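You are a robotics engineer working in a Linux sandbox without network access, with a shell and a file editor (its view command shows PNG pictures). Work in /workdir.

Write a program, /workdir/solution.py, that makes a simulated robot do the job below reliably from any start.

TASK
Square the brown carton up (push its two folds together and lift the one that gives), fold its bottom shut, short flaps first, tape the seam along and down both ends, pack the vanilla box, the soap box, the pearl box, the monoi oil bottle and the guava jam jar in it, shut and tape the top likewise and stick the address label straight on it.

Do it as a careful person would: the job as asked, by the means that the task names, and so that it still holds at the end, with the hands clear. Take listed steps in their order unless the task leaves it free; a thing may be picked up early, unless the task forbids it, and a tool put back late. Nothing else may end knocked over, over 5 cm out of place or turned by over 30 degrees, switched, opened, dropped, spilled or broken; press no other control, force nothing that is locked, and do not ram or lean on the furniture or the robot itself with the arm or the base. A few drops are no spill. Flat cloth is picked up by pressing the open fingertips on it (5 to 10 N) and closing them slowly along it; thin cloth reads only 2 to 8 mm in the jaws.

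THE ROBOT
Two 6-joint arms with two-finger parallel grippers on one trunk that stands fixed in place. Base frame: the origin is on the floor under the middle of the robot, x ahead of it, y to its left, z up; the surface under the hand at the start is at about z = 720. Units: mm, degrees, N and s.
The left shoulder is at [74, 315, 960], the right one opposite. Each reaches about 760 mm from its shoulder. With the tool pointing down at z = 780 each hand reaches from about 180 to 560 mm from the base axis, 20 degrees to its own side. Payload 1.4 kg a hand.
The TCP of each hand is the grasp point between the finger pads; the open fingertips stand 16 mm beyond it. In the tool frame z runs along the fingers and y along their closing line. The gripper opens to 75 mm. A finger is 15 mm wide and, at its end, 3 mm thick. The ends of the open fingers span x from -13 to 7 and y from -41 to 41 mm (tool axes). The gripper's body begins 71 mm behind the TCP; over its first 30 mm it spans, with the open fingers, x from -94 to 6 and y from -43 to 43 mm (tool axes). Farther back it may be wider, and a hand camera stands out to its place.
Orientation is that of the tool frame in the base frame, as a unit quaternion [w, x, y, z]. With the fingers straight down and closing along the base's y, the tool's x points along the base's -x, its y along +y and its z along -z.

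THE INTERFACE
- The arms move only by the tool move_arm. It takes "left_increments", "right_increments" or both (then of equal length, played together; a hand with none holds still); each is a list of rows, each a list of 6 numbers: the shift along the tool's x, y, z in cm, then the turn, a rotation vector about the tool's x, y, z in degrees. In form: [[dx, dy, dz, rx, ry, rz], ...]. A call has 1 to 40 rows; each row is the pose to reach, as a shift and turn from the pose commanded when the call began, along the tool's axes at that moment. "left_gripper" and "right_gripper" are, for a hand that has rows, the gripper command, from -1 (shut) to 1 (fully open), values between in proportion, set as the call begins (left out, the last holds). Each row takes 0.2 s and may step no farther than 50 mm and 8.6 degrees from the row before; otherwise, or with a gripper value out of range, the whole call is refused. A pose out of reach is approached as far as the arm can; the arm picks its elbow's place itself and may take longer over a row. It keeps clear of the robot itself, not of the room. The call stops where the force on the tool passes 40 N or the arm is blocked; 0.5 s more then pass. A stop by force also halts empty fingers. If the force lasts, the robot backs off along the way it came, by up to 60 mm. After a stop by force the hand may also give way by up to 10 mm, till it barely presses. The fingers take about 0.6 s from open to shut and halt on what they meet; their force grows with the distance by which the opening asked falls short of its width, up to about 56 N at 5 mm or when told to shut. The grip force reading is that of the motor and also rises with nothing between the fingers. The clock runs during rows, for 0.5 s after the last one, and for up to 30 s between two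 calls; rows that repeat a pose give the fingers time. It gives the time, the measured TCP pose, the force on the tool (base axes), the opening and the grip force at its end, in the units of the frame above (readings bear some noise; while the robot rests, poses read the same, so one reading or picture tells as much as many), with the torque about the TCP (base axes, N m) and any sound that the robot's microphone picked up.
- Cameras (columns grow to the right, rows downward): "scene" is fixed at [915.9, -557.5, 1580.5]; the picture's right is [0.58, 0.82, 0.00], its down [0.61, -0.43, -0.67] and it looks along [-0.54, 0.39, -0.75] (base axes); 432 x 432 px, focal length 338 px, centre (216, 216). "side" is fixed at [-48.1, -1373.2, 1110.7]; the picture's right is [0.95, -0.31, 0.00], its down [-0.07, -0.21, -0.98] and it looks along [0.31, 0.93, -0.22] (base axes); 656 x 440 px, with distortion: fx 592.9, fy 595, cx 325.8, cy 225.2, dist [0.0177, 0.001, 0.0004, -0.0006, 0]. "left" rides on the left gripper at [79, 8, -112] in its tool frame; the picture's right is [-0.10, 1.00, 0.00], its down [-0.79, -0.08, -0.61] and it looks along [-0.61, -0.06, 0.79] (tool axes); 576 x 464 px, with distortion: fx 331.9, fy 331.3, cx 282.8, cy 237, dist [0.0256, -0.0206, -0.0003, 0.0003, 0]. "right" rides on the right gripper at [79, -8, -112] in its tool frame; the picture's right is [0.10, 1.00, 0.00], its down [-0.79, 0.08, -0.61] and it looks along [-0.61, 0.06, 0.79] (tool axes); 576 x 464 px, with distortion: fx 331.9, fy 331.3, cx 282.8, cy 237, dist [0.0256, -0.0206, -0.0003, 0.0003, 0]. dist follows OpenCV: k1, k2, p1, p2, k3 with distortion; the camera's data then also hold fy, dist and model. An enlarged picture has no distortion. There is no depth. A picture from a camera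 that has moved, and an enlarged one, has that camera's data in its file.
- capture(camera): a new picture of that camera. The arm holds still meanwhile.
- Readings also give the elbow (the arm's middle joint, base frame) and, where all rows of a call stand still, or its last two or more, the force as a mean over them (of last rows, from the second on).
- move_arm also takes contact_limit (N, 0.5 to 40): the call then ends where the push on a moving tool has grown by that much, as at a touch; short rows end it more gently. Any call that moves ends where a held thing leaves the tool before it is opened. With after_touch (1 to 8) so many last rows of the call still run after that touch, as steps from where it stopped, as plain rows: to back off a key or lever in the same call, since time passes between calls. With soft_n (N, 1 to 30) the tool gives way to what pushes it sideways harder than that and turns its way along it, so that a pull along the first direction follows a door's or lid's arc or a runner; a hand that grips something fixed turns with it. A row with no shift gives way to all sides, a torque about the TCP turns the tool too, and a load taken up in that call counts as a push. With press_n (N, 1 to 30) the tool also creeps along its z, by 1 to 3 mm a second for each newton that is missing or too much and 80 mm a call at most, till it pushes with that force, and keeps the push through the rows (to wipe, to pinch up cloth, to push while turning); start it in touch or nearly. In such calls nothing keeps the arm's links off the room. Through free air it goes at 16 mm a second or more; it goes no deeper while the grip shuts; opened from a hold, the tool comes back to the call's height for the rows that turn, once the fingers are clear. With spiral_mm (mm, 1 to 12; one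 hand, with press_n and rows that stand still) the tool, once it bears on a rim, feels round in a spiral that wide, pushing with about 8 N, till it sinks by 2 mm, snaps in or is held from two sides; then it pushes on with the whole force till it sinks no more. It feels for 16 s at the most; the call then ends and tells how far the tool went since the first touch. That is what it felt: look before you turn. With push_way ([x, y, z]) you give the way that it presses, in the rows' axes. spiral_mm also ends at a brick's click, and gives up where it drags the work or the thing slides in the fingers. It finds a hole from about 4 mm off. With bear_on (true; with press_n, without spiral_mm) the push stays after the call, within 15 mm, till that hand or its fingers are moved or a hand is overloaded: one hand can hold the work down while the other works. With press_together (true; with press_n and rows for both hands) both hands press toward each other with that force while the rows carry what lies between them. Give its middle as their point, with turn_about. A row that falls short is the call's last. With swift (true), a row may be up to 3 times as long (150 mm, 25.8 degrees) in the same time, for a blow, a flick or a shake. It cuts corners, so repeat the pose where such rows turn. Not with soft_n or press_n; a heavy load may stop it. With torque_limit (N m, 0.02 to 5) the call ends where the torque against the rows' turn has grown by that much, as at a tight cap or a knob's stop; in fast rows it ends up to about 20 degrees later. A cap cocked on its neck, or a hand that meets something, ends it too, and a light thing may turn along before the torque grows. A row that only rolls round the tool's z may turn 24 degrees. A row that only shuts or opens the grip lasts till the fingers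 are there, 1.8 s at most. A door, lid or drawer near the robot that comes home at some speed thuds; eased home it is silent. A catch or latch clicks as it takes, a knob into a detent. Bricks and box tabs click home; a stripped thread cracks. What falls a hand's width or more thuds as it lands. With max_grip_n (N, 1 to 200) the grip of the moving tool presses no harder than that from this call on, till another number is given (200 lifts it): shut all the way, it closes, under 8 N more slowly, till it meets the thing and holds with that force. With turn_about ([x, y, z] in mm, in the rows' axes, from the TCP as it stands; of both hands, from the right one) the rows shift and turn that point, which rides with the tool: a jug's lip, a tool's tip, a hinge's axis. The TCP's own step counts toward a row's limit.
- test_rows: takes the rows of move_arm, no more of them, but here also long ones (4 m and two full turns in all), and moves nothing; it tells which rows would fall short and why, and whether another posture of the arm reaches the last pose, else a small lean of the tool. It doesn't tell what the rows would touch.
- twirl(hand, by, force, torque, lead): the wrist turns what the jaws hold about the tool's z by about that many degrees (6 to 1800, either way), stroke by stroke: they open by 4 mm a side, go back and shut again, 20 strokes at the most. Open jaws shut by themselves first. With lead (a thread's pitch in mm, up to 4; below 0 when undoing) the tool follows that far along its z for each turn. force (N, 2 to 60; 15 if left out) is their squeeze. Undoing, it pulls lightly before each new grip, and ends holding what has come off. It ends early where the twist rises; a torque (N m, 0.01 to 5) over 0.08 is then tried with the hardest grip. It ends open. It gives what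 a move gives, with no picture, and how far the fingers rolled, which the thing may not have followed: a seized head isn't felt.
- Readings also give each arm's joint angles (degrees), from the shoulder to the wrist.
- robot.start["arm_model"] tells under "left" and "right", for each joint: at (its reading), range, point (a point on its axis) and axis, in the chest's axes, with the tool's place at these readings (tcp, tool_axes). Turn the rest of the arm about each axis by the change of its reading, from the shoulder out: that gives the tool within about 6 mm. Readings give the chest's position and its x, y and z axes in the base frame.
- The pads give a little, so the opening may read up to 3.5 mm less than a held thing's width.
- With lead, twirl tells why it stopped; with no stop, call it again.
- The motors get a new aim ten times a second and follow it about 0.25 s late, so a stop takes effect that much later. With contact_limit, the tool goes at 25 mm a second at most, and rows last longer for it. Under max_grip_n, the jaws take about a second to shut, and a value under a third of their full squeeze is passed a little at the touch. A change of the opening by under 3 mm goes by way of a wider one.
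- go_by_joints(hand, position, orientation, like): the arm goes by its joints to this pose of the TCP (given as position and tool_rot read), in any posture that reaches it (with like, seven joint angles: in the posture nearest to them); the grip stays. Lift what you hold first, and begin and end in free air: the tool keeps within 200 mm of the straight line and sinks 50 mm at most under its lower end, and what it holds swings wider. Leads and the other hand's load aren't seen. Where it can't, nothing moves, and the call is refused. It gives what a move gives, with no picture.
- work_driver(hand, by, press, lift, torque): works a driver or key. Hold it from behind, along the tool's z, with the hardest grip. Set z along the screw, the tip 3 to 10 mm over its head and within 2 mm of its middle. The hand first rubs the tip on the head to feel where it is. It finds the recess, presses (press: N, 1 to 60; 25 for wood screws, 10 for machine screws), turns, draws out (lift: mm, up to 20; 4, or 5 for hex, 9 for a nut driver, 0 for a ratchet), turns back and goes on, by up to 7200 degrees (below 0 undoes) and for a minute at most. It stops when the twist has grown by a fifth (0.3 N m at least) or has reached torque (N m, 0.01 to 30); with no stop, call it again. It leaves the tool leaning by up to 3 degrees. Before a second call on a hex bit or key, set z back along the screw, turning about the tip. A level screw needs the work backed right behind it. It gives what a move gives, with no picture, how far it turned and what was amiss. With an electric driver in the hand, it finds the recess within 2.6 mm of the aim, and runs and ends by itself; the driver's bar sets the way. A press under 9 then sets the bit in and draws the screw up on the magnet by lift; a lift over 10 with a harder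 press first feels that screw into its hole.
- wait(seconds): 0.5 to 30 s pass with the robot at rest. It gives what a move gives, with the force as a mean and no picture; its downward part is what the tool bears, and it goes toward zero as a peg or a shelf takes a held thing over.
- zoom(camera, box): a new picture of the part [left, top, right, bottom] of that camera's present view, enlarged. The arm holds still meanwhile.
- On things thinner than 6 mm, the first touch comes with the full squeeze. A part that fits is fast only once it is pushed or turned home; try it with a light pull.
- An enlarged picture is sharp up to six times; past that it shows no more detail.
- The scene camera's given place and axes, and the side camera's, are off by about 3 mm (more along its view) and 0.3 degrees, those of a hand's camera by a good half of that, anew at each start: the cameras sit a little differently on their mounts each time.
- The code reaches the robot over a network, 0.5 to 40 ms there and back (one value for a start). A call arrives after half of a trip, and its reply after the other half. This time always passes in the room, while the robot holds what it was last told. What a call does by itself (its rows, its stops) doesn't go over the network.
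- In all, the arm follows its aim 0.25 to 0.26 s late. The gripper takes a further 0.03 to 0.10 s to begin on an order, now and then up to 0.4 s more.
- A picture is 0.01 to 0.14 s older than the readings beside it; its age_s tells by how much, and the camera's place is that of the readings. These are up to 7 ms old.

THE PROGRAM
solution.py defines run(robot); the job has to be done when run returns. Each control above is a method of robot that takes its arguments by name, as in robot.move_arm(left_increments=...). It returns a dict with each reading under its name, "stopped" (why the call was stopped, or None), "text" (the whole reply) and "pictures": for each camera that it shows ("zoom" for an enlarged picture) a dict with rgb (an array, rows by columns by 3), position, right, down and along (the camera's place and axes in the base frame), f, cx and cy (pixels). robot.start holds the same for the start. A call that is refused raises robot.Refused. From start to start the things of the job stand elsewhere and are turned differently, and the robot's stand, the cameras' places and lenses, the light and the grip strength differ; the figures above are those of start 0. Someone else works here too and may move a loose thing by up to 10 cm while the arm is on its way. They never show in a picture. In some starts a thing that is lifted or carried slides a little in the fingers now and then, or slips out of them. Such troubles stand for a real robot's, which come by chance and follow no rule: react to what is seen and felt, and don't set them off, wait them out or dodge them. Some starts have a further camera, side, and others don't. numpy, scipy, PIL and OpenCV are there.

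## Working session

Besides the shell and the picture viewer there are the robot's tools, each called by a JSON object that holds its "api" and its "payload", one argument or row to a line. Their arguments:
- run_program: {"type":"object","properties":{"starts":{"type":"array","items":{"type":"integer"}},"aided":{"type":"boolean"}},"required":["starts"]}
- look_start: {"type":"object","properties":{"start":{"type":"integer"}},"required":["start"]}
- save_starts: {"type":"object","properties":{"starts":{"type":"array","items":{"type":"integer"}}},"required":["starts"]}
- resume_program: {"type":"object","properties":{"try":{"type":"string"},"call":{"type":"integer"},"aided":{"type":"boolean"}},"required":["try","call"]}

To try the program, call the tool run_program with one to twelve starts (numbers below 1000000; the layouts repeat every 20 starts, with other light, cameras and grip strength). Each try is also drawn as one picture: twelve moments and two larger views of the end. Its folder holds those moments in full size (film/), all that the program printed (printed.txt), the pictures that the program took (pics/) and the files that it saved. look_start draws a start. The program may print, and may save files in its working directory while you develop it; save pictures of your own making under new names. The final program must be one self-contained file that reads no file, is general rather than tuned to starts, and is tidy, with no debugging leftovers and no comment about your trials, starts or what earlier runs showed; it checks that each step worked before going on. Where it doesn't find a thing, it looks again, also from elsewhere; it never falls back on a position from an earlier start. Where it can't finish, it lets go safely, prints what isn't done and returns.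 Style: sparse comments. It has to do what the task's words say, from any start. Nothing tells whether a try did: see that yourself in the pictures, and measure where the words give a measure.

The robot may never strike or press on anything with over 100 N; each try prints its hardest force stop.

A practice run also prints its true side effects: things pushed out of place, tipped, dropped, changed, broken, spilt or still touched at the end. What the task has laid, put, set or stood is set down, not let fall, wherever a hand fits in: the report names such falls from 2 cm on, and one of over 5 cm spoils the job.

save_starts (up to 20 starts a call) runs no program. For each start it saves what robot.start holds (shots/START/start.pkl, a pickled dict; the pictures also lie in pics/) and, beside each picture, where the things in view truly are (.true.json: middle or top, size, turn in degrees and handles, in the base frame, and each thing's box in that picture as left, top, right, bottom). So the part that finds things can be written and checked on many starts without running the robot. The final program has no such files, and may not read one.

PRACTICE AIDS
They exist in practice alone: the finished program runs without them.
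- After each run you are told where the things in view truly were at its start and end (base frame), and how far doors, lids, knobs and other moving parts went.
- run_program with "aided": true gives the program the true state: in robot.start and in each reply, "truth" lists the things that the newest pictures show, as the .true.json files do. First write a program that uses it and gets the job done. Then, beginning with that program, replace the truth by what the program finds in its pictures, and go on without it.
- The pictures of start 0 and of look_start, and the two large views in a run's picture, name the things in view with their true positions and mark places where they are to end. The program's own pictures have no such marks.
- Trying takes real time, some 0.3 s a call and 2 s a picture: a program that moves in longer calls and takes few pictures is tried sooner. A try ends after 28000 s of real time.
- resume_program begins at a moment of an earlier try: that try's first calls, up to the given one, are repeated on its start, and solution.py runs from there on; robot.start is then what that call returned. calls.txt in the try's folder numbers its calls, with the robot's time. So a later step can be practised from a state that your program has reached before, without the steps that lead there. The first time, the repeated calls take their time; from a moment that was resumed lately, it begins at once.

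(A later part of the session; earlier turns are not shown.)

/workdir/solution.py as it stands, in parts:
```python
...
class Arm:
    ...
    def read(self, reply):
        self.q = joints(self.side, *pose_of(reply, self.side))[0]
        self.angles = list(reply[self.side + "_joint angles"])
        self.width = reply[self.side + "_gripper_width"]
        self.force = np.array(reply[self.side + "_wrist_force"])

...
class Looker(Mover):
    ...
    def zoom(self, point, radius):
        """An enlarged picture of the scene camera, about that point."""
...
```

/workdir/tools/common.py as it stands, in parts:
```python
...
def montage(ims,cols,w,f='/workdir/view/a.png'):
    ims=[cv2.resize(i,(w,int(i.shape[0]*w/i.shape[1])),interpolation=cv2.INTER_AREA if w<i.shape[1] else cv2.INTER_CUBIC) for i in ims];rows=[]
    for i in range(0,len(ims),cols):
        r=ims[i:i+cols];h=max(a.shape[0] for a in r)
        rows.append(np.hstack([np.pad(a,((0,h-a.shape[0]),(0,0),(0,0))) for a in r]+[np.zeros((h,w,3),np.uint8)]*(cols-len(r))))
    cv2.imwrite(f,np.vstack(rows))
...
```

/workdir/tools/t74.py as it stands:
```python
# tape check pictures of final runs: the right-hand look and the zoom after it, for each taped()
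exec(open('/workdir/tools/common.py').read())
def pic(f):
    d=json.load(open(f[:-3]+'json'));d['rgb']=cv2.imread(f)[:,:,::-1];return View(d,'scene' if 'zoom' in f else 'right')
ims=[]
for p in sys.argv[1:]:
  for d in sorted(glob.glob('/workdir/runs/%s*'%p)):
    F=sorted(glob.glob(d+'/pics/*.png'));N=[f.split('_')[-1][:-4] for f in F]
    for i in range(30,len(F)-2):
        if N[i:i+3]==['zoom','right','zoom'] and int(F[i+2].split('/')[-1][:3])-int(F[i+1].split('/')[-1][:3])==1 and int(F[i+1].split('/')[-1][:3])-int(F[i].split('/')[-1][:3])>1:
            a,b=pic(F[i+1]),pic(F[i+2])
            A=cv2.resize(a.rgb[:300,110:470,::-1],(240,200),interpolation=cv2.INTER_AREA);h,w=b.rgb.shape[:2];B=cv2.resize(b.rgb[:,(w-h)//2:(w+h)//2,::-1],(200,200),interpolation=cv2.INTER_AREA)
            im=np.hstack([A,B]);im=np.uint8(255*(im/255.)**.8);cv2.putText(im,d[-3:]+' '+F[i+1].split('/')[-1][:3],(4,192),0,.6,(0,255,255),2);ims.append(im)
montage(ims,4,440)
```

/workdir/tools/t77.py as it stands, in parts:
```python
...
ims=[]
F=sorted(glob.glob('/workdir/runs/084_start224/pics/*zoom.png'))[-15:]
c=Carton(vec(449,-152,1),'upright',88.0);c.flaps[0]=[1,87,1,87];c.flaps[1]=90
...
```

{"api": "run_program", "payload": {
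  "starts": [234,235,236,237,238,239,240,241,242,243,244,245]
}}

```text
start 234: the program ran to its end; ended at 1210 s after 736 calls; force stops 0; side effects: none; picture: runs/085_start234/film.png
truly, at the start (base frame, mm): brown carton middle [405.0, 135.0, 722.0], turned -90.0 degrees; vanilla box middle [443.0, -448.0, 733.0], turned -175.0 degrees; brown carton inside top [355.0, 135.0, 808.0], turned -90.0 degrees; soap box middle [390.0, 370.0, 734.0], turned 161.0 degrees; pearl box middle [384.0, 453.0, 737.0], turned 45.0 degrees; monoi oil bottle middle [288.0, 351.0, 759.0], turned -175.0 degrees; guava jam jar middle [378.0, 536.0, 753.0], turned 124.0 degrees; address label middle [565.0, 395.0, 795.0], turned -90.0 degrees; brown carton back bottom flap middle [306.0, -35.0, 732.0], turned to 0.0 degrees (shut 90.0, open 0.0); brown carton back wall middle [405.0, -35.0, 732.0], turned to 178.0 degrees (shut 90.0, open 0.0); brown carton front bottom flap middle [306.0, 135.0, 722.0], turned to 0.0 degrees (shut 90.0, open 0.0); brown carton left bottom flap middle [310.0, 170.0, 729.0], turned to 0.0 degrees (shut 90.0, open 0.0); brown carton left wall middle [405.0, 170.0, 729.0], turned to 2.0 degrees (shut 90.0, open 0.0); brown carton back top flap middle [504.0, -35.0, 732.0], turned to 0.0 degrees (shut 90.0, open 0.0); label feeder middle [591.0, 395.0, 757.0], turned -90.0 degrees; brown carton front top flap middle [504.0, 135.0, 722.0], turned to 0.0 degrees (shut 90.0, open 0.0)
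truly, at the end (base frame, mm): brown carton middle [445.0, -171.0, 777.0], turned -171.0 degrees; vanilla box middle [374.0, -50.0, 740.0], turned 10.0 degrees; brown carton inside top [432.0, -85.0, 728.0], turned -171.0 degrees; soap box middle [495.0, -33.0, 741.0], turned -172.0 degrees; pearl box middle [510.0, -99.0, 745.0], turned -170.0 degrees; monoi oil bottle middle [433.0, -124.0, 762.0], turned 178.0 degrees; guava jam jar middle [441.0, -81.0, 756.0], turned 94.0 degrees; address label middle [431.0, -42.0, 835.0], turned -81.0 degrees; blue tape gun middle [413.0, -272.0, 749.0], turned 10.0 degrees; red tea towel middle [405.0, -769.0, 744.0]; brown carton right top flap middle [356.0, -97.0, 829.0], turned to 90.5 degrees (shut 90.0, open 0.0); brown carton front top flap middle [438.0, -128.0, 833.0], turned to 90.1 degrees (shut 90.0, open 0.0)
truly, parts that move: brown carton back bottom flap turns from 90 (shut) to 0 (open) degrees: 0 at the start, 0 to 90.3 on the way, 90 at the end; brown carton back wall turns from 90 (shut) to 0 (open) degrees: 178 at the start, 45 to 178 on the way, 89.1 at the end; brown carton front bottom flap turns from 90 (shut) to 0 (open) degrees: 0 at the start, -3.1 to 90.3 on the way, 90 at the end; brown carton left bottom flap turns from 90 (shut) to 0 (open) degrees: 0 at the start, 0 to 147.7 on the way, 89.7 at the end; brown carton left wall turns from 90 (shut) to 0 (open) degrees: 2 at the start, 2 to 135 on the way, 90.9 at the end; brown carton back top flap turns from 90 (shut) to 0 (open) degrees: 0 at the start, -1.8 to 90.3 on the way, 90.3 at the end; brown carton front top flap turns from 90 (shut) to 0 (open) degrees: 0 at the start, -1.5 to 90.3 on the way, 90.1 at the end; brown carton left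 top flap turns from 90 (shut) to 0 (open) degrees: 0 at the start, 0 to 140.3 on the way, 90 at the end
The parcel is packed, taped and labelled.

start 235: the program ran to its end; ended at 1013 s after 619 calls; force stops 0; side effects: none; picture: runs/085_start235/film.png
truly, at the start (base frame, mm): brown carton middle [347.0, 112.0, 722.0], turned -82.0 degrees; vanilla box middle [510.0, -451.0, 733.0], turned -13.0 degrees; brown carton inside top [298.0, 105.0, 808.0], turned -82.0 degrees; soap box middle [366.0, 527.0, 734.0], turned -6.0 degrees; pearl box middle [442.0, 397.0, 737.0], turned 23.0 degrees; monoi oil bottle middle [514.0, 269.0, 759.0], turned 136.0 degrees; guava jam jar middle [309.0, 413.0, 753.0], turned 110.0 degrees; address label middle [588.0, 422.0, 795.0], turned -82.0 degrees; brown carton back bottom flap middle [274.0, -70.0, 732.0], turned to 0.0 degrees (shut 90.0, open 0.0); brown carton back wall middle [372.0, -56.0, 732.0], turned to 178.0 degrees (shut 90.0, open 0.0); brown carton front bottom flap middle [249.0, 98.0, 722.0], turned to 0.0 degrees (shut 90.0, open 0.0); brown carton left bottom flap middle [248.0, 133.0, 729.0], turned to 0.0 degrees (shut 90.0, open 0.0); brown carton left wall middle [342.0, 147.0, 729.0], turned to 2.0 degrees (shut 90.0, open 0.0); brown carton back top flap middle [469.0, -42.0, 732.0], turned to 0.0 degrees (shut 90.0, open 0.0); brown carton front top flap middle [445.0, 126.0, 722.0], turned to 0.0 degrees (shut 90.0, open 0.0); brown carton left top flap middle [436.0, 161.0, 729.0], turned to 0.0 degrees (shut 90.0, open 0.0)
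truly, at the end (base frame, mm): brown carton middle [424.0, -49.0, 777.0], turned 176.0 degrees; vanilla box middle [391.0, 86.0, 740.0], turned 176.0 degrees; brown carton inside top [430.0, 37.0, 728.0], turned 176.0 degrees; soap box middle [510.0, 70.0, 741.0], turned -2.0 degrees; pearl box middle [499.0, 2.0, 745.0], turned -5.0 degrees; monoi oil bottle middle [424.0, -5.0, 762.0], turned 136.0 degrees; guava jam jar middle [440.0, 35.0, 756.0], turned 81.0 degrees; address label middle [432.0, 76.0, 835.0], turned -93.0 degrees; blue tape gun middle [448.0, -251.0, 749.0], turned 6.0 degrees; red tea towel middle [405.0, -769.0, 744.0]
truly, parts that move: brown carton back bottom flap turns from 90 (shut) to 0 (open) degrees: 0 at the start, 0 to 90.3 on the way, 90 at the end; brown carton back wall turns from 90 (shut) to 0 (open) degrees: 178 at the start, 45 to 178 on the way, 92.2 at the end; brown carton front bottom flap turns from 90 (shut) to 0 (open) degrees: 0 at the start, -2.7 to 90.3 on the way, 90 at the end; brown carton left bottom flap turns from 90 (shut) to 0 (open) degrees: 0 at the start, 0 to 150.3 on the way, 89.7 at the end; brown carton left wall turns from 90 (shut) to 0 (open) degrees: 2 at the start, 2 to 135 on the way, 87.8 at the end; brown carton back top flap turns from 90 (shut) to 0 (open) degrees: 0 at the start, -0.4 to 90.3 on the way, 90.2 at the end; brown carton front top flap turns from 90 (shut) to 0 (open) degrees: 0 at the start, -1.1 to 90.3 on the way, 90.1 at the end; brown carton left top flap turns from 90 (shut) to 0 (open) degrees: 0 at the start, 0 to 140.3 on the way, 90 at the end
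The parcel is packed, taped and labelled.

start 236: the program ran to its end; ended at 1052 s after 654 calls; force stops 0; side effects: none; picture: runs/085_start236/film.png
truly, at the start (base frame, mm): brown carton middle [419.0, 83.0, 722.0], turned -75.0 degrees; vanilla box middle [449.0, -514.0, 733.0], turned 174.0 degrees; brown carton inside top [371.0, 71.0, 808.0], turned -75.0 degrees; soap box middle [415.0, 277.0, 734.0], turned 32.0 degrees; pearl box middle [507.0, 471.0, 737.0], turned 108.0 degrees; monoi oil bottle middle [341.0, 410.0, 759.0], turned -64.0 degrees; guava jam jar middle [327.0, 326.0, 753.0], turned 104.0 degrees; address label middle [614.0, 391.0, 795.0], turned -112.0 degrees; brown carton back bottom flap middle [367.0, -106.0, 732.0], turned to 0.0 degrees (shut 90.0, open 0.0); brown carton front bottom flap middle [324.0, 58.0, 722.0], turned to 0.0 degrees (shut 90.0, open 0.0); brown carton left bottom flap middle [319.0, 93.0, 729.0], turned to 0.0 degrees (shut 90.0, open 0.0); brown carton right bottom flap middle [379.0, -139.0, 725.0], turned to -0.0 degrees (shut 90.0, open 0.0); brown carton back wall middle [462.0, -81.0, 732.0], turned to 178.0 degrees (shut 90.0, open 0.0); brown carton left wall middle [410.0, 117.0, 729.0], turned to 2.0 degrees (shut 90.0, open 0.0); brown carton right wall middle [471.0, -115.0, 725.0], turned to 2.0 degrees (shut 90.0, open 0.0); brown carton back top flap middle [558.0, -56.0, 732.0], turned to 0.0 degrees (shut 90.0, open 0.0)
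truly, at the end (base frame, mm): brown carton middle [408.0, -50.0, 777.0], turned 167.0 degrees; vanilla box middle [389.0, 96.0, 740.0], turned -15.0 degrees; brown carton inside top [428.0, 34.0, 728.0], turned 167.0 degrees; soap box middle [511.0, 54.0, 741.0], turned -15.0 degrees; pearl box middle [501.0, -12.0, 745.0], turned 173.0 degrees; monoi oil bottle middle [413.0, -11.0, 763.0], turned -99.0 degrees; guava jam jar middle [435.0, 26.0, 756.0], turned 85.0 degrees; address label middle [440.0, 69.0, 835.0], turned -101.0 degrees; blue tape gun middle [472.0, -292.0, 749.0], turned 4.0 degrees
truly, parts that move: brown carton back bottom flap turns from 90 (shut) to 0 (open) degrees: 0 at the start, 0 to 90.3 on the way, 90 at the end; brown carton front bottom flap turns from 90 (shut) to 0 (open) degrees: 0 at the start, -3.1 to 90.3 on the way, 90 at the end; brown carton left bottom flap turns from 90 (shut) to 0 (open) degrees: 0 at the start, 0 to 145 on the way, 89.7 at the end; brown carton right bottom flap turns from 90 (shut) to 0 (open) degrees: -0 at the start, -0 to 142 on the way, 89.7 at the end; brown carton back wall turns from 90 (shut) to 0 (open) degrees: 178 at the start, 45 to 178 on the way, 92.1 at the end; brown carton left wall turns from 90 (shut) to 0 (open) degrees: 2 at the start, 2 to 93.5 on the way, 87.9 at the end; brown carton right wall turns from 90 (shut) to 0 (open) degrees: 2 at the start, 2 to 135 on the way, 87.9 at the end; brown carton back top flap turns from 90 (shut) to 0 (open) degrees: 0 at the start, -1.9 to 90.3 on the way, 90.2 at the end
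The parcel is packed, taped and labelled.

start 237: the program ran to its end; ended at 1052 s after 644 calls; force stops 0; side effects: none; picture: runs/085_start237/film.png
truly, at the start (base frame, mm): brown carton middle [455.0, 85.0, 722.0], turned -90.0 degrees; vanilla box middle [559.0, -510.0, 733.0], turned 115.0 degrees; brown carton inside top [405.0, 85.0, 808.0], turned -90.0 degrees; soap box middle [381.0, 477.0, 734.0], turned 73.0 degrees; pearl box middle [520.0, 387.0, 737.0], turned -96.0 degrees; monoi oil bottle middle [480.0, 459.0, 759.0], turned -82.0 degrees; guava jam jar middle [317.0, 262.0, 753.0], turned 155.0 degrees; address label middle [615.0, 345.0, 795.0], turned -90.0 degrees; brown carton back bottom flap middle [356.0, -85.0, 732.0], turned to 0.0 degrees (shut 90.0, open 0.0); brown carton right bottom flap middle [360.0, -120.0, 725.0], turned to -0.0 degrees (shut 90.0, open 0.0); brown carton front bottom flap middle [356.0, 85.0, 722.0], turned to 0.0 degrees (shut 90.0, open 0.0); brown carton left bottom flap middle [360.0, 120.0, 729.0], turned to 0.0 degrees (shut 90.0, open 0.0); brown carton back wall middle [455.0, -85.0, 732.0], turned to 178.0 degrees (shut 90.0, open 0.0); brown carton right wall middle [455.0, -120.0, 725.0], turned to 2.0 degrees (shut 90.0, open 0.0); brown carton left wall middle [455.0, 120.0, 729.0], turned to 2.0 degrees (shut 90.0, open 0.0); brown carton back top flap middle [554.0, -85.0, 732.0], turned to 0.0 degrees (shut 90.0, open 0.0)
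truly, at the end (base frame, mm): brown carton middle [439.0, -199.0, 777.0], turned -178.0 degrees; vanilla box middle [383.0, -65.0, 740.0], turned 3.0 degrees; brown carton inside top [435.0, -112.0, 728.0], turned -178.0 degrees; soap box middle [505.0, -70.0, 741.0], turned 2.0 degrees; pearl box middle [506.0, -136.0, 745.0], turned 2.0 degrees; monoi oil bottle middle [427.0, -157.0, 762.0], turned -151.0 degrees; guava jam jar middle [440.0, -111.0, 756.0], turned -90.0 degrees; address label middle [434.0, -69.0, 835.0], turned -88.0 degrees; blue tape gun middle [473.0, -319.0, 749.0], turned 9.0 degrees; brown carton front top flap middle [437.0, -155.0, 833.0], turned to 90.1 degrees (shut 90.0, open 0.0); brown carton right top flap middle [353.0, -114.0, 829.0], turned to 90.0 degrees (shut 90.0, open 0.0); brown carton right wall middle [310.0, -117.0, 777.0], turned to 87.8 degrees (shut 90.0, open 0.0)
truly, parts that move: brown carton back bottom flap turns from 90 (shut) to 0 (open) degrees: 0 at the start, 0 to 90.3 on the way, 90 at the end; brown carton right bottom flap turns from 90 (shut) to 0 (open) degrees: -0 at the start, -0 to 151.5 on the way, 89.7 at the end; brown carton front bottom flap turns from 90 (shut) to 0 (open) degrees: 0 at the start, -2.7 to 90.3 on the way, 90 at the end; brown carton left bottom flap turns from 90 (shut) to 0 (open) degrees: 0 at the start, 0 to 145.4 on the way, 89.7 at the end; brown carton back wall turns from 90 (shut) to 0 (open) degrees: 178 at the start, 45 to 178 on the way, 92.2 at the end; brown carton right wall turns from 90 (shut) to 0 (open) degrees: 2 at the start, 2 to 135 on the way, 87.8 at the end; brown carton left wall turns from 90 (shut) to 0 (open) degrees: 2 at the start, 2 to 135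 on the way, 87.8 at the end; brown carton back top flap turns from 90 (shut) to 0 (open) degrees: 0 at the start, -2.2 to 90.3 on the way, 90.3 at the end
The parcel is packed, taped and labelled.

start 238: the program ran to its end; ended at 1052 s after 632 calls; force stops 0; side effects: none; picture: runs/085_start238/film.png
truly, at the start (base frame, mm): vanilla box middle [309.0, -454.0, 733.0], turned 77.0 degrees; brown carton inside top [371.0, 134.0, 808.0], turned -111.0 degrees; soap box middle [356.0, 349.0, 734.0], turned 100.0 degrees; pearl box middle [460.0, 411.0, 737.0], turned 33.0 degrees; monoi oil bottle middle [282.0, 317.0, 759.0], turned -46.0 degrees; guava jam jar middle [297.0, 518.0, 753.0], turned -67.0 degrees; address label middle [593.0, 430.0, 795.0], turned -120.0 degrees; brown carton back bottom flap middle [265.0, -8.0, 732.0], turned to 0.0 degrees (shut 90.0, open 0.0); brown carton back wall middle [357.0, -43.0, 732.0], turned to 178.0 degrees (shut 90.0, open 0.0); brown carton right wall middle [345.0, -76.0, 725.0], turned to 2.0 degrees (shut 90.0, open 0.0); brown carton front bottom flap middle [324.0, 151.0, 722.0], turned to 0.0 degrees (shut 90.0, open 0.0); brown carton left bottom flap middle [340.0, 183.0, 729.0], turned to 0.0 degrees (shut 90.0, open 0.0); brown carton back top flap middle [450.0, -77.0, 732.0], turned to 0.0 degrees (shut 90.0, open 0.0); brown carton right top flap middle [434.0, -109.0, 725.0], turned to -0.0 degrees (shut 90.0, open 0.0); brown carton left wall middle [429.0, 149.0, 729.0], turned to 2.0 degrees (shut 90.0, open 0.0); brown carton front top flap middle [510.0, 82.0, 722.0], turned to 0.0 degrees (shut 90.0, open 0.0)
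truly, at the end (base frame, mm): brown carton middle [411.0, -49.0, 777.0], turned 166.0 degrees; vanilla box middle [399.0, 90.0, 740.0], turned -14.0 degrees; brown carton inside top [432.0, 35.0, 728.0], turned 166.0 degrees; soap box middle [515.0, 53.0, 741.0], turned 165.0 degrees; pearl box middle [496.0, -12.0, 745.0], turned -14.0 degrees; monoi oil bottle middle [414.0, -1.0, 762.0], turned -62.0 degrees; guava jam jar middle [438.0, 32.0, 756.0], turned -123.0 degrees; address label middle [445.0, 76.0, 835.0], turned -101.0 degrees; blue tape gun middle [434.0, -290.0, 749.0], turned 4.0 degrees; red tea towel middle [405.0, -769.0, 744.0]
truly, parts that move: brown carton back bottom flap turns from 90 (shut) to 0 (open) degrees: 0 at the start, 0 to 90.3 on the way, 90 at the end; brown carton back wall turns from 90 (shut) to 0 (open) degrees: 178 at the start, 45 to 178 on the way, 92.3 at the end; brown carton right wall turns from 90 (shut) to 0 (open) degrees: 2 at the start, 2 to 135 on the way, 87.7 at the end; brown carton front bottom flap turns from 90 (shut) to 0 (open) degrees: 0 at the start, -3 to 90.3 on the way, 90 at the end; brown carton left bottom flap turns from 90 (shut) to 0 (open) degrees: 0 at the start, 0 to 147.3 on the way, 89.7 at the end; brown carton back top flap turns from 90 (shut) to 0 (open) degrees: 0 at the start, -0.5 to 90.3 on the way, 90.2 at the end; brown carton right top flap turns from 90 (shut) to 0 (open) degrees: -0 at the start, -0 to 148.2 on the way, 90 at the end; brown carton left wall turns from 90 (shut) to 0 (open) degrees: 2 at the start, 2 to 95.7 on the way, 87.7 at the end
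The parcel is packed, taped and labelled.

start 239: the program ran to its end; ended at 1101 s after 700 calls; force stops 0; side effects: none; picture: runs/085_start239/film.png
truly, at the start (base frame, mm): brown carton middle [520.0, 117.0, 722.0], turned -80.0 degrees; vanilla box middle [628.0, -448.0, 733.0], turned -26.0 degrees; brown carton inside top [471.0, 109.0, 808.0], turned -80.0 degrees; soap box middle [512.0, 307.0, 734.0], turned 75.0 degrees; pearl box middle [534.0, 437.0, 737.0], turned -109.0 degrees; monoi oil bottle middle [407.0, 263.0, 759.0], turned 103.0 degrees; guava jam jar middle [443.0, 396.0, 753.0], turned 89.0 degrees; address label middle [689.0, 418.0, 795.0], turned -89.0 degrees; brown carton back bottom flap middle [452.0, -67.0, 732.0], turned to 0.0 degrees (shut 90.0, open 0.0); brown carton front bottom flap middle [422.0, 100.0, 722.0], turned to 0.0 degrees (shut 90.0, open 0.0); brown carton left bottom flap middle [420.0, 135.0, 729.0], turned to 0.0 degrees (shut 90.0, open 0.0); brown carton right bottom flap middle [462.0, -101.0, 725.0], turned to -0.0 degrees (shut 90.0, open 0.0); brown carton back wall middle [549.0, -50.0, 732.0], turned to 178.0 degrees (shut 90.0, open 0.0); brown carton left wall middle [513.0, 152.0, 729.0], turned to 2.0 degrees (shut 90.0, open 0.0); brown carton right wall middle [556.0, -85.0, 725.0], turned to 2.0 degrees (shut 90.0, open 0.0)
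truly, at the end (base frame, mm): brown carton middle [433.0, -49.0, 777.0], turned 176.0 degrees; vanilla box middle [406.0, 86.0, 740.0], turned 174.0 degrees; brown carton inside top [439.0, 38.0, 728.0], turned 176.0 degrees; soap box middle [519.0, 66.0, 741.0], turned 176.0 degrees; pearl box middle [509.0, 0.0, 745.0], turned -91.0 degrees; monoi oil bottle middle [430.0, -10.0, 762.0], turned 80.0 degrees; guava jam jar middle [449.0, 28.0, 756.0], turned 76.0 degrees; address label middle [438.0, 79.0, 835.0], turned -93.0 degrees
truly, parts that move: brown carton back bottom flap turns from 90 (shut) to 0 (open) degrees: 0 at the start, -0.5 to 90.3 on the way, 90 at the end; brown carton front bottom flap turns from 90 (shut) to 0 (open) degrees: 0 at the start, -2.7 to 90.3 on the way, 90 at the end; brown carton left bottom flap turns from 90 (shut) to 0 (open) degrees: 0 at the start, 0 to 152.5 on the way, 89.7 at the end; brown carton right bottom flap turns from 90 (shut) to 0 (open) degrees: -0 at the start, -0 to 145.9 on the way, 89.7 at the end; brown carton back wall turns from 90 (shut) to 0 (open) degrees: 178 at the start, 45 to 178 on the way, 92.3 at the end; brown carton left wall turns from 90 (shut) to 0 (open) degrees: 2 at the start, 2 to 92.6 on the way, 87.7 at the end; brown carton right wall turns from 90 (shut) to 0 (open) degrees: 2 at the start, 2 to 135 on the way, 87.7 at the end; brown carton left top flap turns from 90 (shut) to 0 (open) degrees: 0 at the start, 0 to 140.3 on the way, 90 at the end
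The parcel is packed, taped and labelled.

start 240: the program ran to its end; ended at 945 s after 578 calls; force stops 0; side effects: none; picture: runs/085_start240/film.png
truly, at the start (base frame, mm): brown carton middle [405.0, 35.0, 722.0], turned -90.0 degrees; vanilla box middle [488.0, -574.0, 733.0], turned 179.0 degrees; brown carton inside top [355.0, 35.0, 808.0], turned -90.0 degrees; soap box middle [349.0, 301.0, 734.0], turned -39.0 degrees; pearl box middle [313.0, 402.0, 737.0], turned 36.0 degrees; monoi oil bottle middle [242.0, 315.0, 759.0], turned 64.0 degrees; guava jam jar middle [444.0, 419.0, 753.0], turned -56.0 degrees; address label middle [565.0, 295.0, 795.0], turned -90.0 degrees; blue tape gun middle [424.0, -371.0, 749.0], turned 10.0 degrees; brown carton left bottom flap middle [310.0, 70.0, 729.0], turned to 0.0 degrees (shut 90.0, open 0.0); brown carton left wall middle [405.0, 70.0, 729.0], turned to 2.0 degrees (shut 90.0, open 0.0); brown carton front bottom flap middle [306.0, 35.0, 722.0], turned to 0.0 degrees (shut 90.0, open 0.0); brown carton left top flap middle [500.0, 70.0, 729.0], turned to 0.0 degrees (shut 90.0, open 0.0); brown carton right bottom flap middle [310.0, -170.0, 725.0], turned to -0.0 degrees (shut 90.0, open 0.0); label feeder middle [591.0, 295.0, 757.0], turned -90.0 degrees; brown carton right wall middle [405.0, -170.0, 725.0], turned to 2.0 degrees (shut 90.0, open 0.0)
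truly, at the end (base frame, mm): brown carton middle [447.0, -165.0, 777.0], turned -171.0 degrees; vanilla box middle [381.0, -41.0, 740.0], turned 10.0 degrees; brown carton inside top [433.0, -79.0, 728.0], turned -171.0 degrees; soap box middle [502.0, -30.0, 741.0], turned 9.0 degrees; pearl box middle [506.0, -98.0, 745.0], turned 99.0 degrees; monoi oil bottle middle [432.0, -124.0, 762.0], turned 42.0 degrees; guava jam jar middle [438.0, -80.0, 756.0], turned -64.0 degrees; address label middle [432.0, -37.0, 835.0], turned -81.0 degrees; blue tape gun middle [420.0, -375.0, 749.0], turned 10.0 degrees; brown carton right top flap middle [352.0, -91.0, 829.0], turned to 90.0 degrees (shut 90.0, open 0.0); brown carton front top flap middle [440.0, -122.0, 833.0], turned to 90.1 degrees (shut 90.0, open 0.0)
truly, parts that move: brown carton left bottom flap turns from 90 (shut) to 0 (open) degrees: 0 at the start, 0 to 148.6 on the way, 89.7 at the end; brown carton left wall turns from 90 (shut) to 0 (open) degrees: 2 at the start, 2 to 135 on the way, 87.8 at the end; brown carton front bottom flap turns from 90 (shut) to 0 (open) degrees: 0 at the start, -3 to 90.3 on the way, 90 at the end; brown carton left top flap turns from 90 (shut) to 0 (open) degrees: 0 at the start, 0 to 140.3 on the way, 90 at the end; brown carton right bottom flap turns from 90 (shut) to 0 (open) degrees: -0 at the start, -0 to 151.8 on the way, 89.7 at the end; brown carton right wall turns from 90 (shut) to 0 (open) degrees: 2 at the start, 2 to 135 on the way, 87.8 at the end; brown carton front top flap turns from 90 (shut) to 0 (open) degrees: 0 at the start, -1.5 to 90.3 on the way, 90.1 at the end; brown carton back bottom flap turns from 90 (shut) to 0 (open) degrees: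 0 at the start, 0 to 90.3 on the way, 90 at the end
The parcel is packed, taped and labelled.

start 241: the program ran to its end; ended at 997 s after 647 calls; force stops 0; side effects: none; picture: runs/085_start241/film.png
truly, at the start (base frame, mm): brown carton middle [355.0, -15.0, 722.0], turned -90.0 degrees; vanilla box middle [448.0, -581.0, 733.0], turned 2.0 degrees; brown carton inside top [305.0, -15.0, 808.0], turned -90.0 degrees; soap box middle [385.0, 188.0, 734.0], turned 98.0 degrees; pearl box middle [334.0, 296.0, 737.0], turned 106.0 degrees; monoi oil bottle middle [276.0, 212.0, 759.0], turned -108.0 degrees; guava jam jar middle [409.0, 378.0, 753.0], turned -61.0 degrees; address label middle [515.0, 245.0, 795.0], turned -90.0 degrees; brown carton back bottom flap middle [256.0, -185.0, 732.0], turned to 0.0 degrees (shut 90.0, open 0.0); brown carton back wall middle [355.0, -185.0, 732.0], turned to 178.0 degrees (shut 90.0, open 0.0); brown carton front bottom flap middle [256.0, -15.0, 722.0], turned to 0.0 degrees (shut 90.0, open 0.0); brown carton left bottom flap middle [260.0, 20.0, 729.0], turned to 0.0 degrees (shut 90.0, open 0.0); brown carton left wall middle [355.0, 20.0, 729.0], turned to 2.0 degrees (shut 90.0, open 0.0); brown carton back top flap middle [454.0, -185.0, 732.0], turned to 0.0 degrees (shut 90.0, open 0.0); brown carton front top flap middle [454.0, -15.0, 722.0], turned to 0.0 degrees (shut 90.0, open 0.0); brown carton left top flap middle [450.0, 20.0, 729.0], turned to 0.0 degrees (shut 90.0, open 0.0)
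truly, at the end (base frame, mm): brown carton middle [409.0, -53.0, 777.0], turned 176.0 degrees; vanilla box middle [387.0, 84.0, 740.0], turned 175.0 degrees; brown carton inside top [415.0, 34.0, 728.0], turned 176.0 degrees; soap box middle [492.0, 62.0, 741.0], turned 178.0 degrees; pearl box middle [494.0, -5.0, 745.0], turned 178.0 degrees; monoi oil bottle middle [414.0, -15.0, 762.0], turned -87.0 degrees; guava jam jar middle [425.0, 26.0, 756.0], turned -79.0 degrees; address label middle [417.0, 71.0, 835.0], turned -94.0 degrees; blue tape gun middle [383.0, -427.0, 749.0], turned 12.0 degrees
truly, parts that move: brown carton back bottom flap turns from 90 (shut) to 0 (open) degrees: 0 at the start, 0 to 90.3 on the way, 90 at the end; brown carton back wall turns from 90 (shut) to 0 (open) degrees: 178 at the start, 45 to 178 on the way, 92 at the end; brown carton front bottom flap turns from 90 (shut) to 0 (open) degrees: 0 at the start, -2.6 to 90.3 on the way, 90 at the end; brown carton left bottom flap turns from 90 (shut) to 0 (open) degrees: 0 at the start, 0 to 149 on the way, 89.7 at the end; brown carton left wall turns from 90 (shut) to 0 (open) degrees: 2 at the start, 2 to 135 on the way, 88 at the end; brown carton back top flap turns from 90 (shut) to 0 (open) degrees: 0 at the start, -1.2 to 90.3 on the way, 90.2 at the end; brown carton front top flap turns from 90 (shut) to 0 (open) degrees: 0 at the start, -0.9 to 90.3 on the way, 90.1 at the end; brown carton left top flap turns from 90 (shut) to 0 (open) degrees: 0 at the start, 0 to 140.3 on the way, 90 at the end
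The parcel is packed, taped and labelled.

start 242: the program ran to its end; ended at 1035 s after 633 calls; force stops 0; side effects: none; picture: runs/085_start242/film.png
truly, at the start (base frame, mm): brown carton middle [361.0, 122.0, 722.0], turned -76.0 degrees; vanilla box middle [586.0, -456.0, 733.0], turned -177.0 degrees; brown carton inside top [312.0, 110.0, 808.0], turned -76.0 degrees; soap box middle [335.0, 559.0, 734.0], turned 159.0 degrees; pearl box middle [273.0, 361.0, 737.0], turned 83.0 degrees; monoi oil bottle middle [260.0, 434.0, 759.0], turned 38.0 degrees; guava jam jar middle [436.0, 321.0, 753.0], turned -180.0 degrees; address label middle [533.0, 423.0, 795.0], turned -99.0 degrees; brown carton back bottom flap middle [305.0, -67.0, 732.0], turned to 0.0 degrees (shut 90.0, open 0.0); brown carton front bottom flap middle [265.0, 98.0, 722.0], turned to 0.0 degrees (shut 90.0, open 0.0); brown carton left bottom flap middle [260.0, 133.0, 729.0], turned to 0.0 degrees (shut 90.0, open 0.0); brown carton back wall middle [401.0, -43.0, 732.0], turned to 178.0 degrees (shut 90.0, open 0.0); brown carton left wall middle [352.0, 156.0, 729.0], turned to 2.0 degrees (shut 90.0, open 0.0); brown carton back top flap middle [497.0, -19.0, 732.0], turned to 0.0 degrees (shut 90.0, open 0.0); brown carton front top flap middle [457.0, 146.0, 722.0], turned to 0.0 degrees (shut 90.0, open 0.0); brown carton left top flap middle [444.0, 179.0, 729.0], turned to 0.0 degrees (shut 90.0, open 0.0)
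truly, at the end (base frame, mm): brown carton middle [448.0, -140.0, 777.0], turned -167.0 degrees; vanilla box middle [371.0, -21.0, 740.0], turned 14.0 degrees; brown carton inside top [428.0, -55.0, 728.0], turned -167.0 degrees; soap box middle [497.0, -3.0, 741.0], turned -166.0 degrees; pearl box middle [508.0, -68.0, 745.0], turned 15.0 degrees; monoi oil bottle middle [435.0, -104.0, 762.0], turned 18.0 degrees; guava jam jar middle [437.0, -60.0, 756.0], turned -175.0 degrees; address label middle [421.0, -19.0, 835.0], turned -77.0 degrees; blue tape gun middle [412.0, -273.0, 749.0], turned 2.0 degrees; label feeder middle [559.0, 419.0, 757.0], turned -99.0 degrees; red tea towel middle [405.0, -769.0, 744.0]
truly, parts that move: brown carton back bottom flap turns from 90 (shut) to 0 (open) degrees: 0 at the start, -2.2 to 90.3 on the way, 90 at the end; brown carton front bottom flap turns from 90 (shut) to 0 (open) degrees: 0 at the start, -2.9 to 90.3 on the way, 90 at the end; brown carton left bottom flap turns from 90 (shut) to 0 (open) degrees: 0 at the start, 0 to 148.4 on the way, 89.7 at the end; brown carton back wall turns from 90 (shut) to 0 (open) degrees: 178 at the start, 45 to 178 on the way, 91.9 at the end; brown carton left wall turns from 90 (shut) to 0 (open) degrees: 2 at the start, 2 to 135 on the way, 88.1 at the end; brown carton back top flap turns from 90 (shut) to 0 (open) degrees: 0 at the start, -2 to 90.3 on the way, 90.3 at the end; brown carton front top flap turns from 90 (shut) to 0 (open) degrees: 0 at the start, -2.8 to 90.3 on the way, 90.1 at the end; brown carton left top flap turns from 90 (shut) to 0 (open) degrees: 0 at the start, 0 to 140.3 on the way, 90 at the end
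The parcel is packed, taped and labelled.

start 243: the program ran to its end; ended at 1290 s after 831 calls; force stops 1, the hardest at 40 N; side effects: none; picture: runs/085_start243/film.png
truly, at the start (base frame, mm): brown carton middle [491.0, 6.0, 722.0], turned -87.0 degrees; vanilla box middle [696.0, -559.0, 733.0], turned -4.0 degrees; brown carton inside top [442.0, 4.0, 808.0], turned -87.0 degrees; soap box middle [597.0, 310.0, 734.0], turned 3.0 degrees; pearl box middle [504.0, 431.0, 737.0], turned -10.0 degrees; monoi oil bottle middle [561.0, 198.0, 759.0], turned -173.0 degrees; guava jam jar middle [427.0, 404.0, 753.0], turned -156.0 degrees; address label middle [700.0, 337.0, 795.0], turned -106.0 degrees; brown carton front bottom flap middle [393.0, 2.0, 722.0], turned to 0.0 degrees (shut 90.0, open 0.0); brown carton left bottom flap middle [395.0, 37.0, 729.0], turned to 0.0 degrees (shut 90.0, open 0.0); brown carton back bottom flap middle [400.0, -168.0, 732.0], turned to 0.0 degrees (shut 90.0, open 0.0); brown carton right bottom flap middle [406.0, -203.0, 725.0], turned to -0.0 degrees (shut 90.0, open 0.0); brown carton left wall middle [490.0, 42.0, 729.0], turned to 2.0 degrees (shut 90.0, open 0.0); brown carton back wall middle [499.0, -163.0, 732.0], turned to 178.0 degrees (shut 90.0, open 0.0); brown carton right wall middle [501.0, -199.0, 725.0], turned to 2.0 degrees (shut 90.0, open 0.0); brown carton left top flap middle [585.0, 46.0, 729.0], turned to 0.0 degrees (shut 90.0, open 0.0)
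truly, at the end (base frame, mm): brown carton middle [476.0, -198.0, 777.0], turned -180.0 degrees; vanilla box middle [428.0, -67.0, 740.0], turned -180.0 degrees; brown carton inside top [476.0, -111.0, 728.0], turned -180.0 degrees; soap box middle [549.0, -74.0, 741.0], turned -1.0 degrees; pearl box middle [541.0, -138.0, 745.0], turned -1.0 degrees; monoi oil bottle middle [465.0, -153.0, 762.0], turned -109.0 degrees; guava jam jar middle [481.0, -114.0, 756.0], turned -173.0 degrees; address label middle [483.0, -68.0, 835.0], turned -91.0 degrees; brown carton right top flap middle [394.0, -110.0, 829.0], turned to 90.0 degrees (shut 90.0, open 0.0); brown carton front top flap middle [476.0, -155.0, 833.0], turned to 90.1 degrees (shut 90.0, open 0.0)
truly, parts that move: brown carton front bottom flap turns from 90 (shut) to 0 (open) degrees: 0 at the start, -3.2 to 90.3 on the way, 90 at the end; brown carton left bottom flap turns from 90 (shut) to 0 (open) degrees: 0 at the start, 0 to 148.7 on the way, 89.7 at the end; brown carton back bottom flap turns from 90 (shut) to 0 (open) degrees: 0 at the start, -1.5 to 90.3 on the way, 90 at the end; brown carton right bottom flap turns from 90 (shut) to 0 (open) degrees: -0 at the start, -0 to 143.8 on the way, 89.7 at the end; brown carton left wall turns from 90 (shut) to 0 (open) degrees: 2 at the start, 2 to 94 on the way, 87.8 at the end; brown carton back wall turns from 90 (shut) to 0 (open) degrees: 178 at the start, 45 to 178 on the way, 92.2 at the end; brown carton right wall turns from 90 (shut) to 0 (open) degrees: 2 at the start, 2 to 135 on the way, 87.8 at the end; brown carton left top flap turns from 90 (shut) to 0 (open) degrees: 0 at the start, 0 to 140.3 on the way, 90 at the end
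The parcel is packed, taped and labelled.

start 244: the program ran to its end; ended at 1051 s after 642 calls; force stops 0; side effects: none; picture: runs/085_start244/film.png
truly, at the start (base frame, mm): brown carton middle [505.0, -15.0, 722.0], turned -90.0 degrees; vanilla box middle [598.0, -626.0, 733.0], turned 85.0 degrees; brown carton inside top [455.0, -15.0, 808.0], turned -90.0 degrees; soap box middle [423.0, 372.0, 734.0], turned -88.0 degrees; pearl box middle [570.0, 337.0, 737.0], turned -66.0 degrees; monoi oil bottle middle [371.0, 208.0, 759.0], turned 152.0 degrees; guava jam jar middle [494.0, 256.0, 753.0], turned -117.0 degrees; address label middle [665.0, 245.0, 795.0], turned -90.0 degrees; brown carton back bottom flap middle [406.0, -185.0, 732.0], turned to 0.0 degrees (shut 90.0, open 0.0); brown carton front bottom flap middle [406.0, -15.0, 722.0], turned to 0.0 degrees (shut 90.0, open 0.0); brown carton right bottom flap middle [410.0, -220.0, 725.0], turned to -0.0 degrees (shut 90.0, open 0.0); brown carton left bottom flap middle [410.0, 20.0, 729.0], turned to 0.0 degrees (shut 90.0, open 0.0); brown carton back wall middle [505.0, -185.0, 732.0], turned to 178.0 degrees (shut 90.0, open 0.0); brown carton right wall middle [505.0, -220.0, 725.0], turned to 2.0 degrees (shut 90.0, open 0.0); brown carton left wall middle [505.0, 20.0, 729.0], turned to 2.0 degrees (shut 90.0, open 0.0)
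truly, at the end (base frame, mm): brown carton middle [449.0, -142.0, 777.0], turned -172.0 degrees; vanilla box middle [379.0, -21.0, 740.0], turned 9.0 degrees; brown carton inside top [437.0, -56.0, 728.0], turned -172.0 degrees; soap box middle [508.0, -6.0, 741.0], turned -170.0 degrees; pearl box middle [516.0, -73.0, 745.0], turned 11.0 degrees; monoi oil bottle middle [434.0, -97.0, 762.0], turned 124.0 degrees; guava jam jar middle [446.0, -59.0, 756.0], turned -103.0 degrees; address label middle [443.0, -12.0, 835.0], turned -81.0 degrees
truly, parts that move: brown carton back bottom flap turns from 90 (shut) to 0 (open) degrees: 0 at the start, -1.5 to 90.3 on the way, 90 at the end; brown carton front bottom flap turns from 90 (shut) to 0 (open) degrees: 0 at the start, -3.1 to 90.3 on the way, 90 at the end; brown carton right bottom flap turns from 90 (shut) to 0 (open) degrees: -0 at the start, -0 to 149 on the way, 89.7 at the end; brown carton left bottom flap turns from 90 (shut) to 0 (open) degrees: 0 at the start, 0 to 147.6 on the way, 89.7 at the end; brown carton back wall turns from 90 (shut) to 0 (open) degrees: 178 at the start, 45 to 178 on the way, 92.1 at the end; brown carton right wall turns from 90 (shut) to 0 (open) degrees: 2 at the start, 2 to 135 on the way, 87.9 at the end; brown carton left wall turns from 90 (shut) to 0 (open) degrees: 2 at the start, 2 to 93.5 on the way, 87.9 at the end; brown carton left top flap turns from 90 (shut) to 0 (open) degrees: 0 at the start, 0 to 140.3 on the way, 89.9 at the end
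The parcel is packed, taped and labelled.

start 245: the program ran to its end; ended at 995 s after 609 calls; force stops 0; side effects: none; picture: runs/085_start245/film.png
truly, at the start (base frame, mm): brown carton middle [425.0, 64.0, 722.0], turned -89.0 degrees; vanilla box middle [309.0, -573.0, 733.0], turned 1.0 degrees; brown carton inside top [375.0, 64.0, 808.0], turned -89.0 degrees; soap box middle [406.0, 448.0, 734.0], turned -144.0 degrees; pearl box middle [390.0, 292.0, 737.0], turned 131.0 degrees; monoi oil bottle middle [308.0, 315.0, 759.0], turned -168.0 degrees; guava jam jar middle [274.0, 398.0, 753.0], turned -116.0 degrees; address label middle [532.0, 364.0, 795.0], turned -91.0 degrees; brown carton back bottom flap middle [328.0, -107.0, 732.0], turned to 0.0 degrees (shut 90.0, open 0.0); brown carton right bottom flap middle [332.0, -142.0, 725.0], turned to -0.0 degrees (shut 90.0, open 0.0); brown carton front bottom flap middle [326.0, 63.0, 722.0], turned to 0.0 degrees (shut 90.0, open 0.0); brown carton left bottom flap middle [330.0, 98.0, 729.0], turned to 0.0 degrees (shut 90.0, open 0.0); brown carton back wall middle [427.0, -106.0, 732.0], turned to 178.0 degrees (shut 90.0, open 0.0); brown carton left wall middle [425.0, 99.0, 729.0], turned to 2.0 degrees (shut 90.0, open 0.0); brown carton right wall middle [427.0, -141.0, 725.0], turned to 2.0 degrees (shut 90.0, open 0.0); brown carton left top flap middle [520.0, 100.0, 729.0], turned to 0.0 degrees (shut 90.0, open 0.0)
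truly, at the end (base frame, mm): brown carton middle [428.0, -137.0, 777.0], turned -167.0 degrees; vanilla box middle [349.0, -19.0, 740.0], turned -168.0 degrees; brown carton inside top [408.0, -53.0, 728.0], turned -167.0 degrees; soap box middle [469.0, 1.0, 741.0], turned -167.0 degrees; pearl box middle [483.0, -65.0, 745.0], turned -75.0 degrees; monoi oil bottle middle [407.0, -96.0, 762.0], turned -158.0 degrees; guava jam jar middle [415.0, -52.0, 756.0], turned -128.0 degrees; address label middle [402.0, -12.0, 835.0], turned -76.0 degrees; blue tape gun middle [431.0, -402.0, 749.0], turned 18.0 degrees; label feeder middle [558.0, 364.0, 757.0], turned -91.0 degrees
truly, parts that move: brown carton back bottom flap turns from 90 (shut) to 0 (open) degrees: 0 at the start, -2.3 to 90.3 on the way, 90 at the end; brown carton right bottom flap turns from 90 (shut) to 0 (open) degrees: -0 at the start, -0 to 149.8 on the way, 89.7 at the end; brown carton front bottom flap turns from 90 (shut) to 0 (open) degrees: 0 at the start, -3 to 90.3 on the way, 90 at the end; brown carton left bottom flap turns from 90 (shut) to 0 (open) degrees: 0 at the start, 0 to 148.9 on the way, 89.7 at the end; brown carton back wall turns from 90 (shut) to 0 (open) degrees: 178 at the start, 45 to 178 on the way, 92.3 at the end; brown carton left wall turns from 90 (shut) to 0 (open) degrees: 2 at the start, 2 to 94.5 on the way, 87.7 at the end; brown carton right wall turns from 90 (shut) to 0 (open) degrees: 2 at the start, 2 to 135 on the way, 87.7 at the end; brown carton left top flap turns from 90 (shut) to 0 (open) degrees: 0 at the start, 0 to 140.3 on the way, 90 at the end
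The parcel is packed, taped and labelled.
```

```bash
cd /workdir && cmp solution.py runs/085_start245/solution.py && cp solution.py old/final_1638.py && python3 tools/t74.py 085_ && cp view/a.png view/b.png; ls runs/085_start234/film; cat > tools/t80.py <<'EOF'
exec(open('/workdir/tools/common.py').read())
ims=[]
for d in sorted(glob.glob('/workdir/runs/085_*')):
    for f in (sorted(glob.glob(d+'/pics/*zoom.png'))[-1],sorted(glob.glob(d+'/film/*.png'))[-1]):
        im=cv2.resize(cv2.imread(f),(330,300),interpolation=cv2.INTER_AREA);cv2.putText(im,d[-3:],(4,20),0,.7,(0,255,255),2);ims.append(im)
montage(ims,6,330)
EOF
python3 tools/t80.py; grep -n -i "open(\|truth\|pickle\|import \|trial\b\|debug" solution.py; grep -n "print(" solution.py
```

```text
00_0s.png
01_43s.png
02_72s.png
03_136s.png
04_204s.png
05_312s.png
06_393s.png
07_541s.png
08_741s.png
09_974s.png
10_1080s.png
11_1210s.png
2:import itertools
3:import re
5:import cv2
6:import numpy as np
7:from scipy.ndimage import gaussian_filter1d
8:from scipy.spatial.transform import Rotation
1189:    """For each trial pose, how well all parts show in all views; stand puts a part's points there."""
2646:            print("Stopped: %s. Not done: %s." % (trouble, ", ".join(what for what, _ in STAGES[k:])))
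2650:                print("The hands are not clear: %s." % more)
2652:    print("The parcel is packed, taped and labelled.")
```

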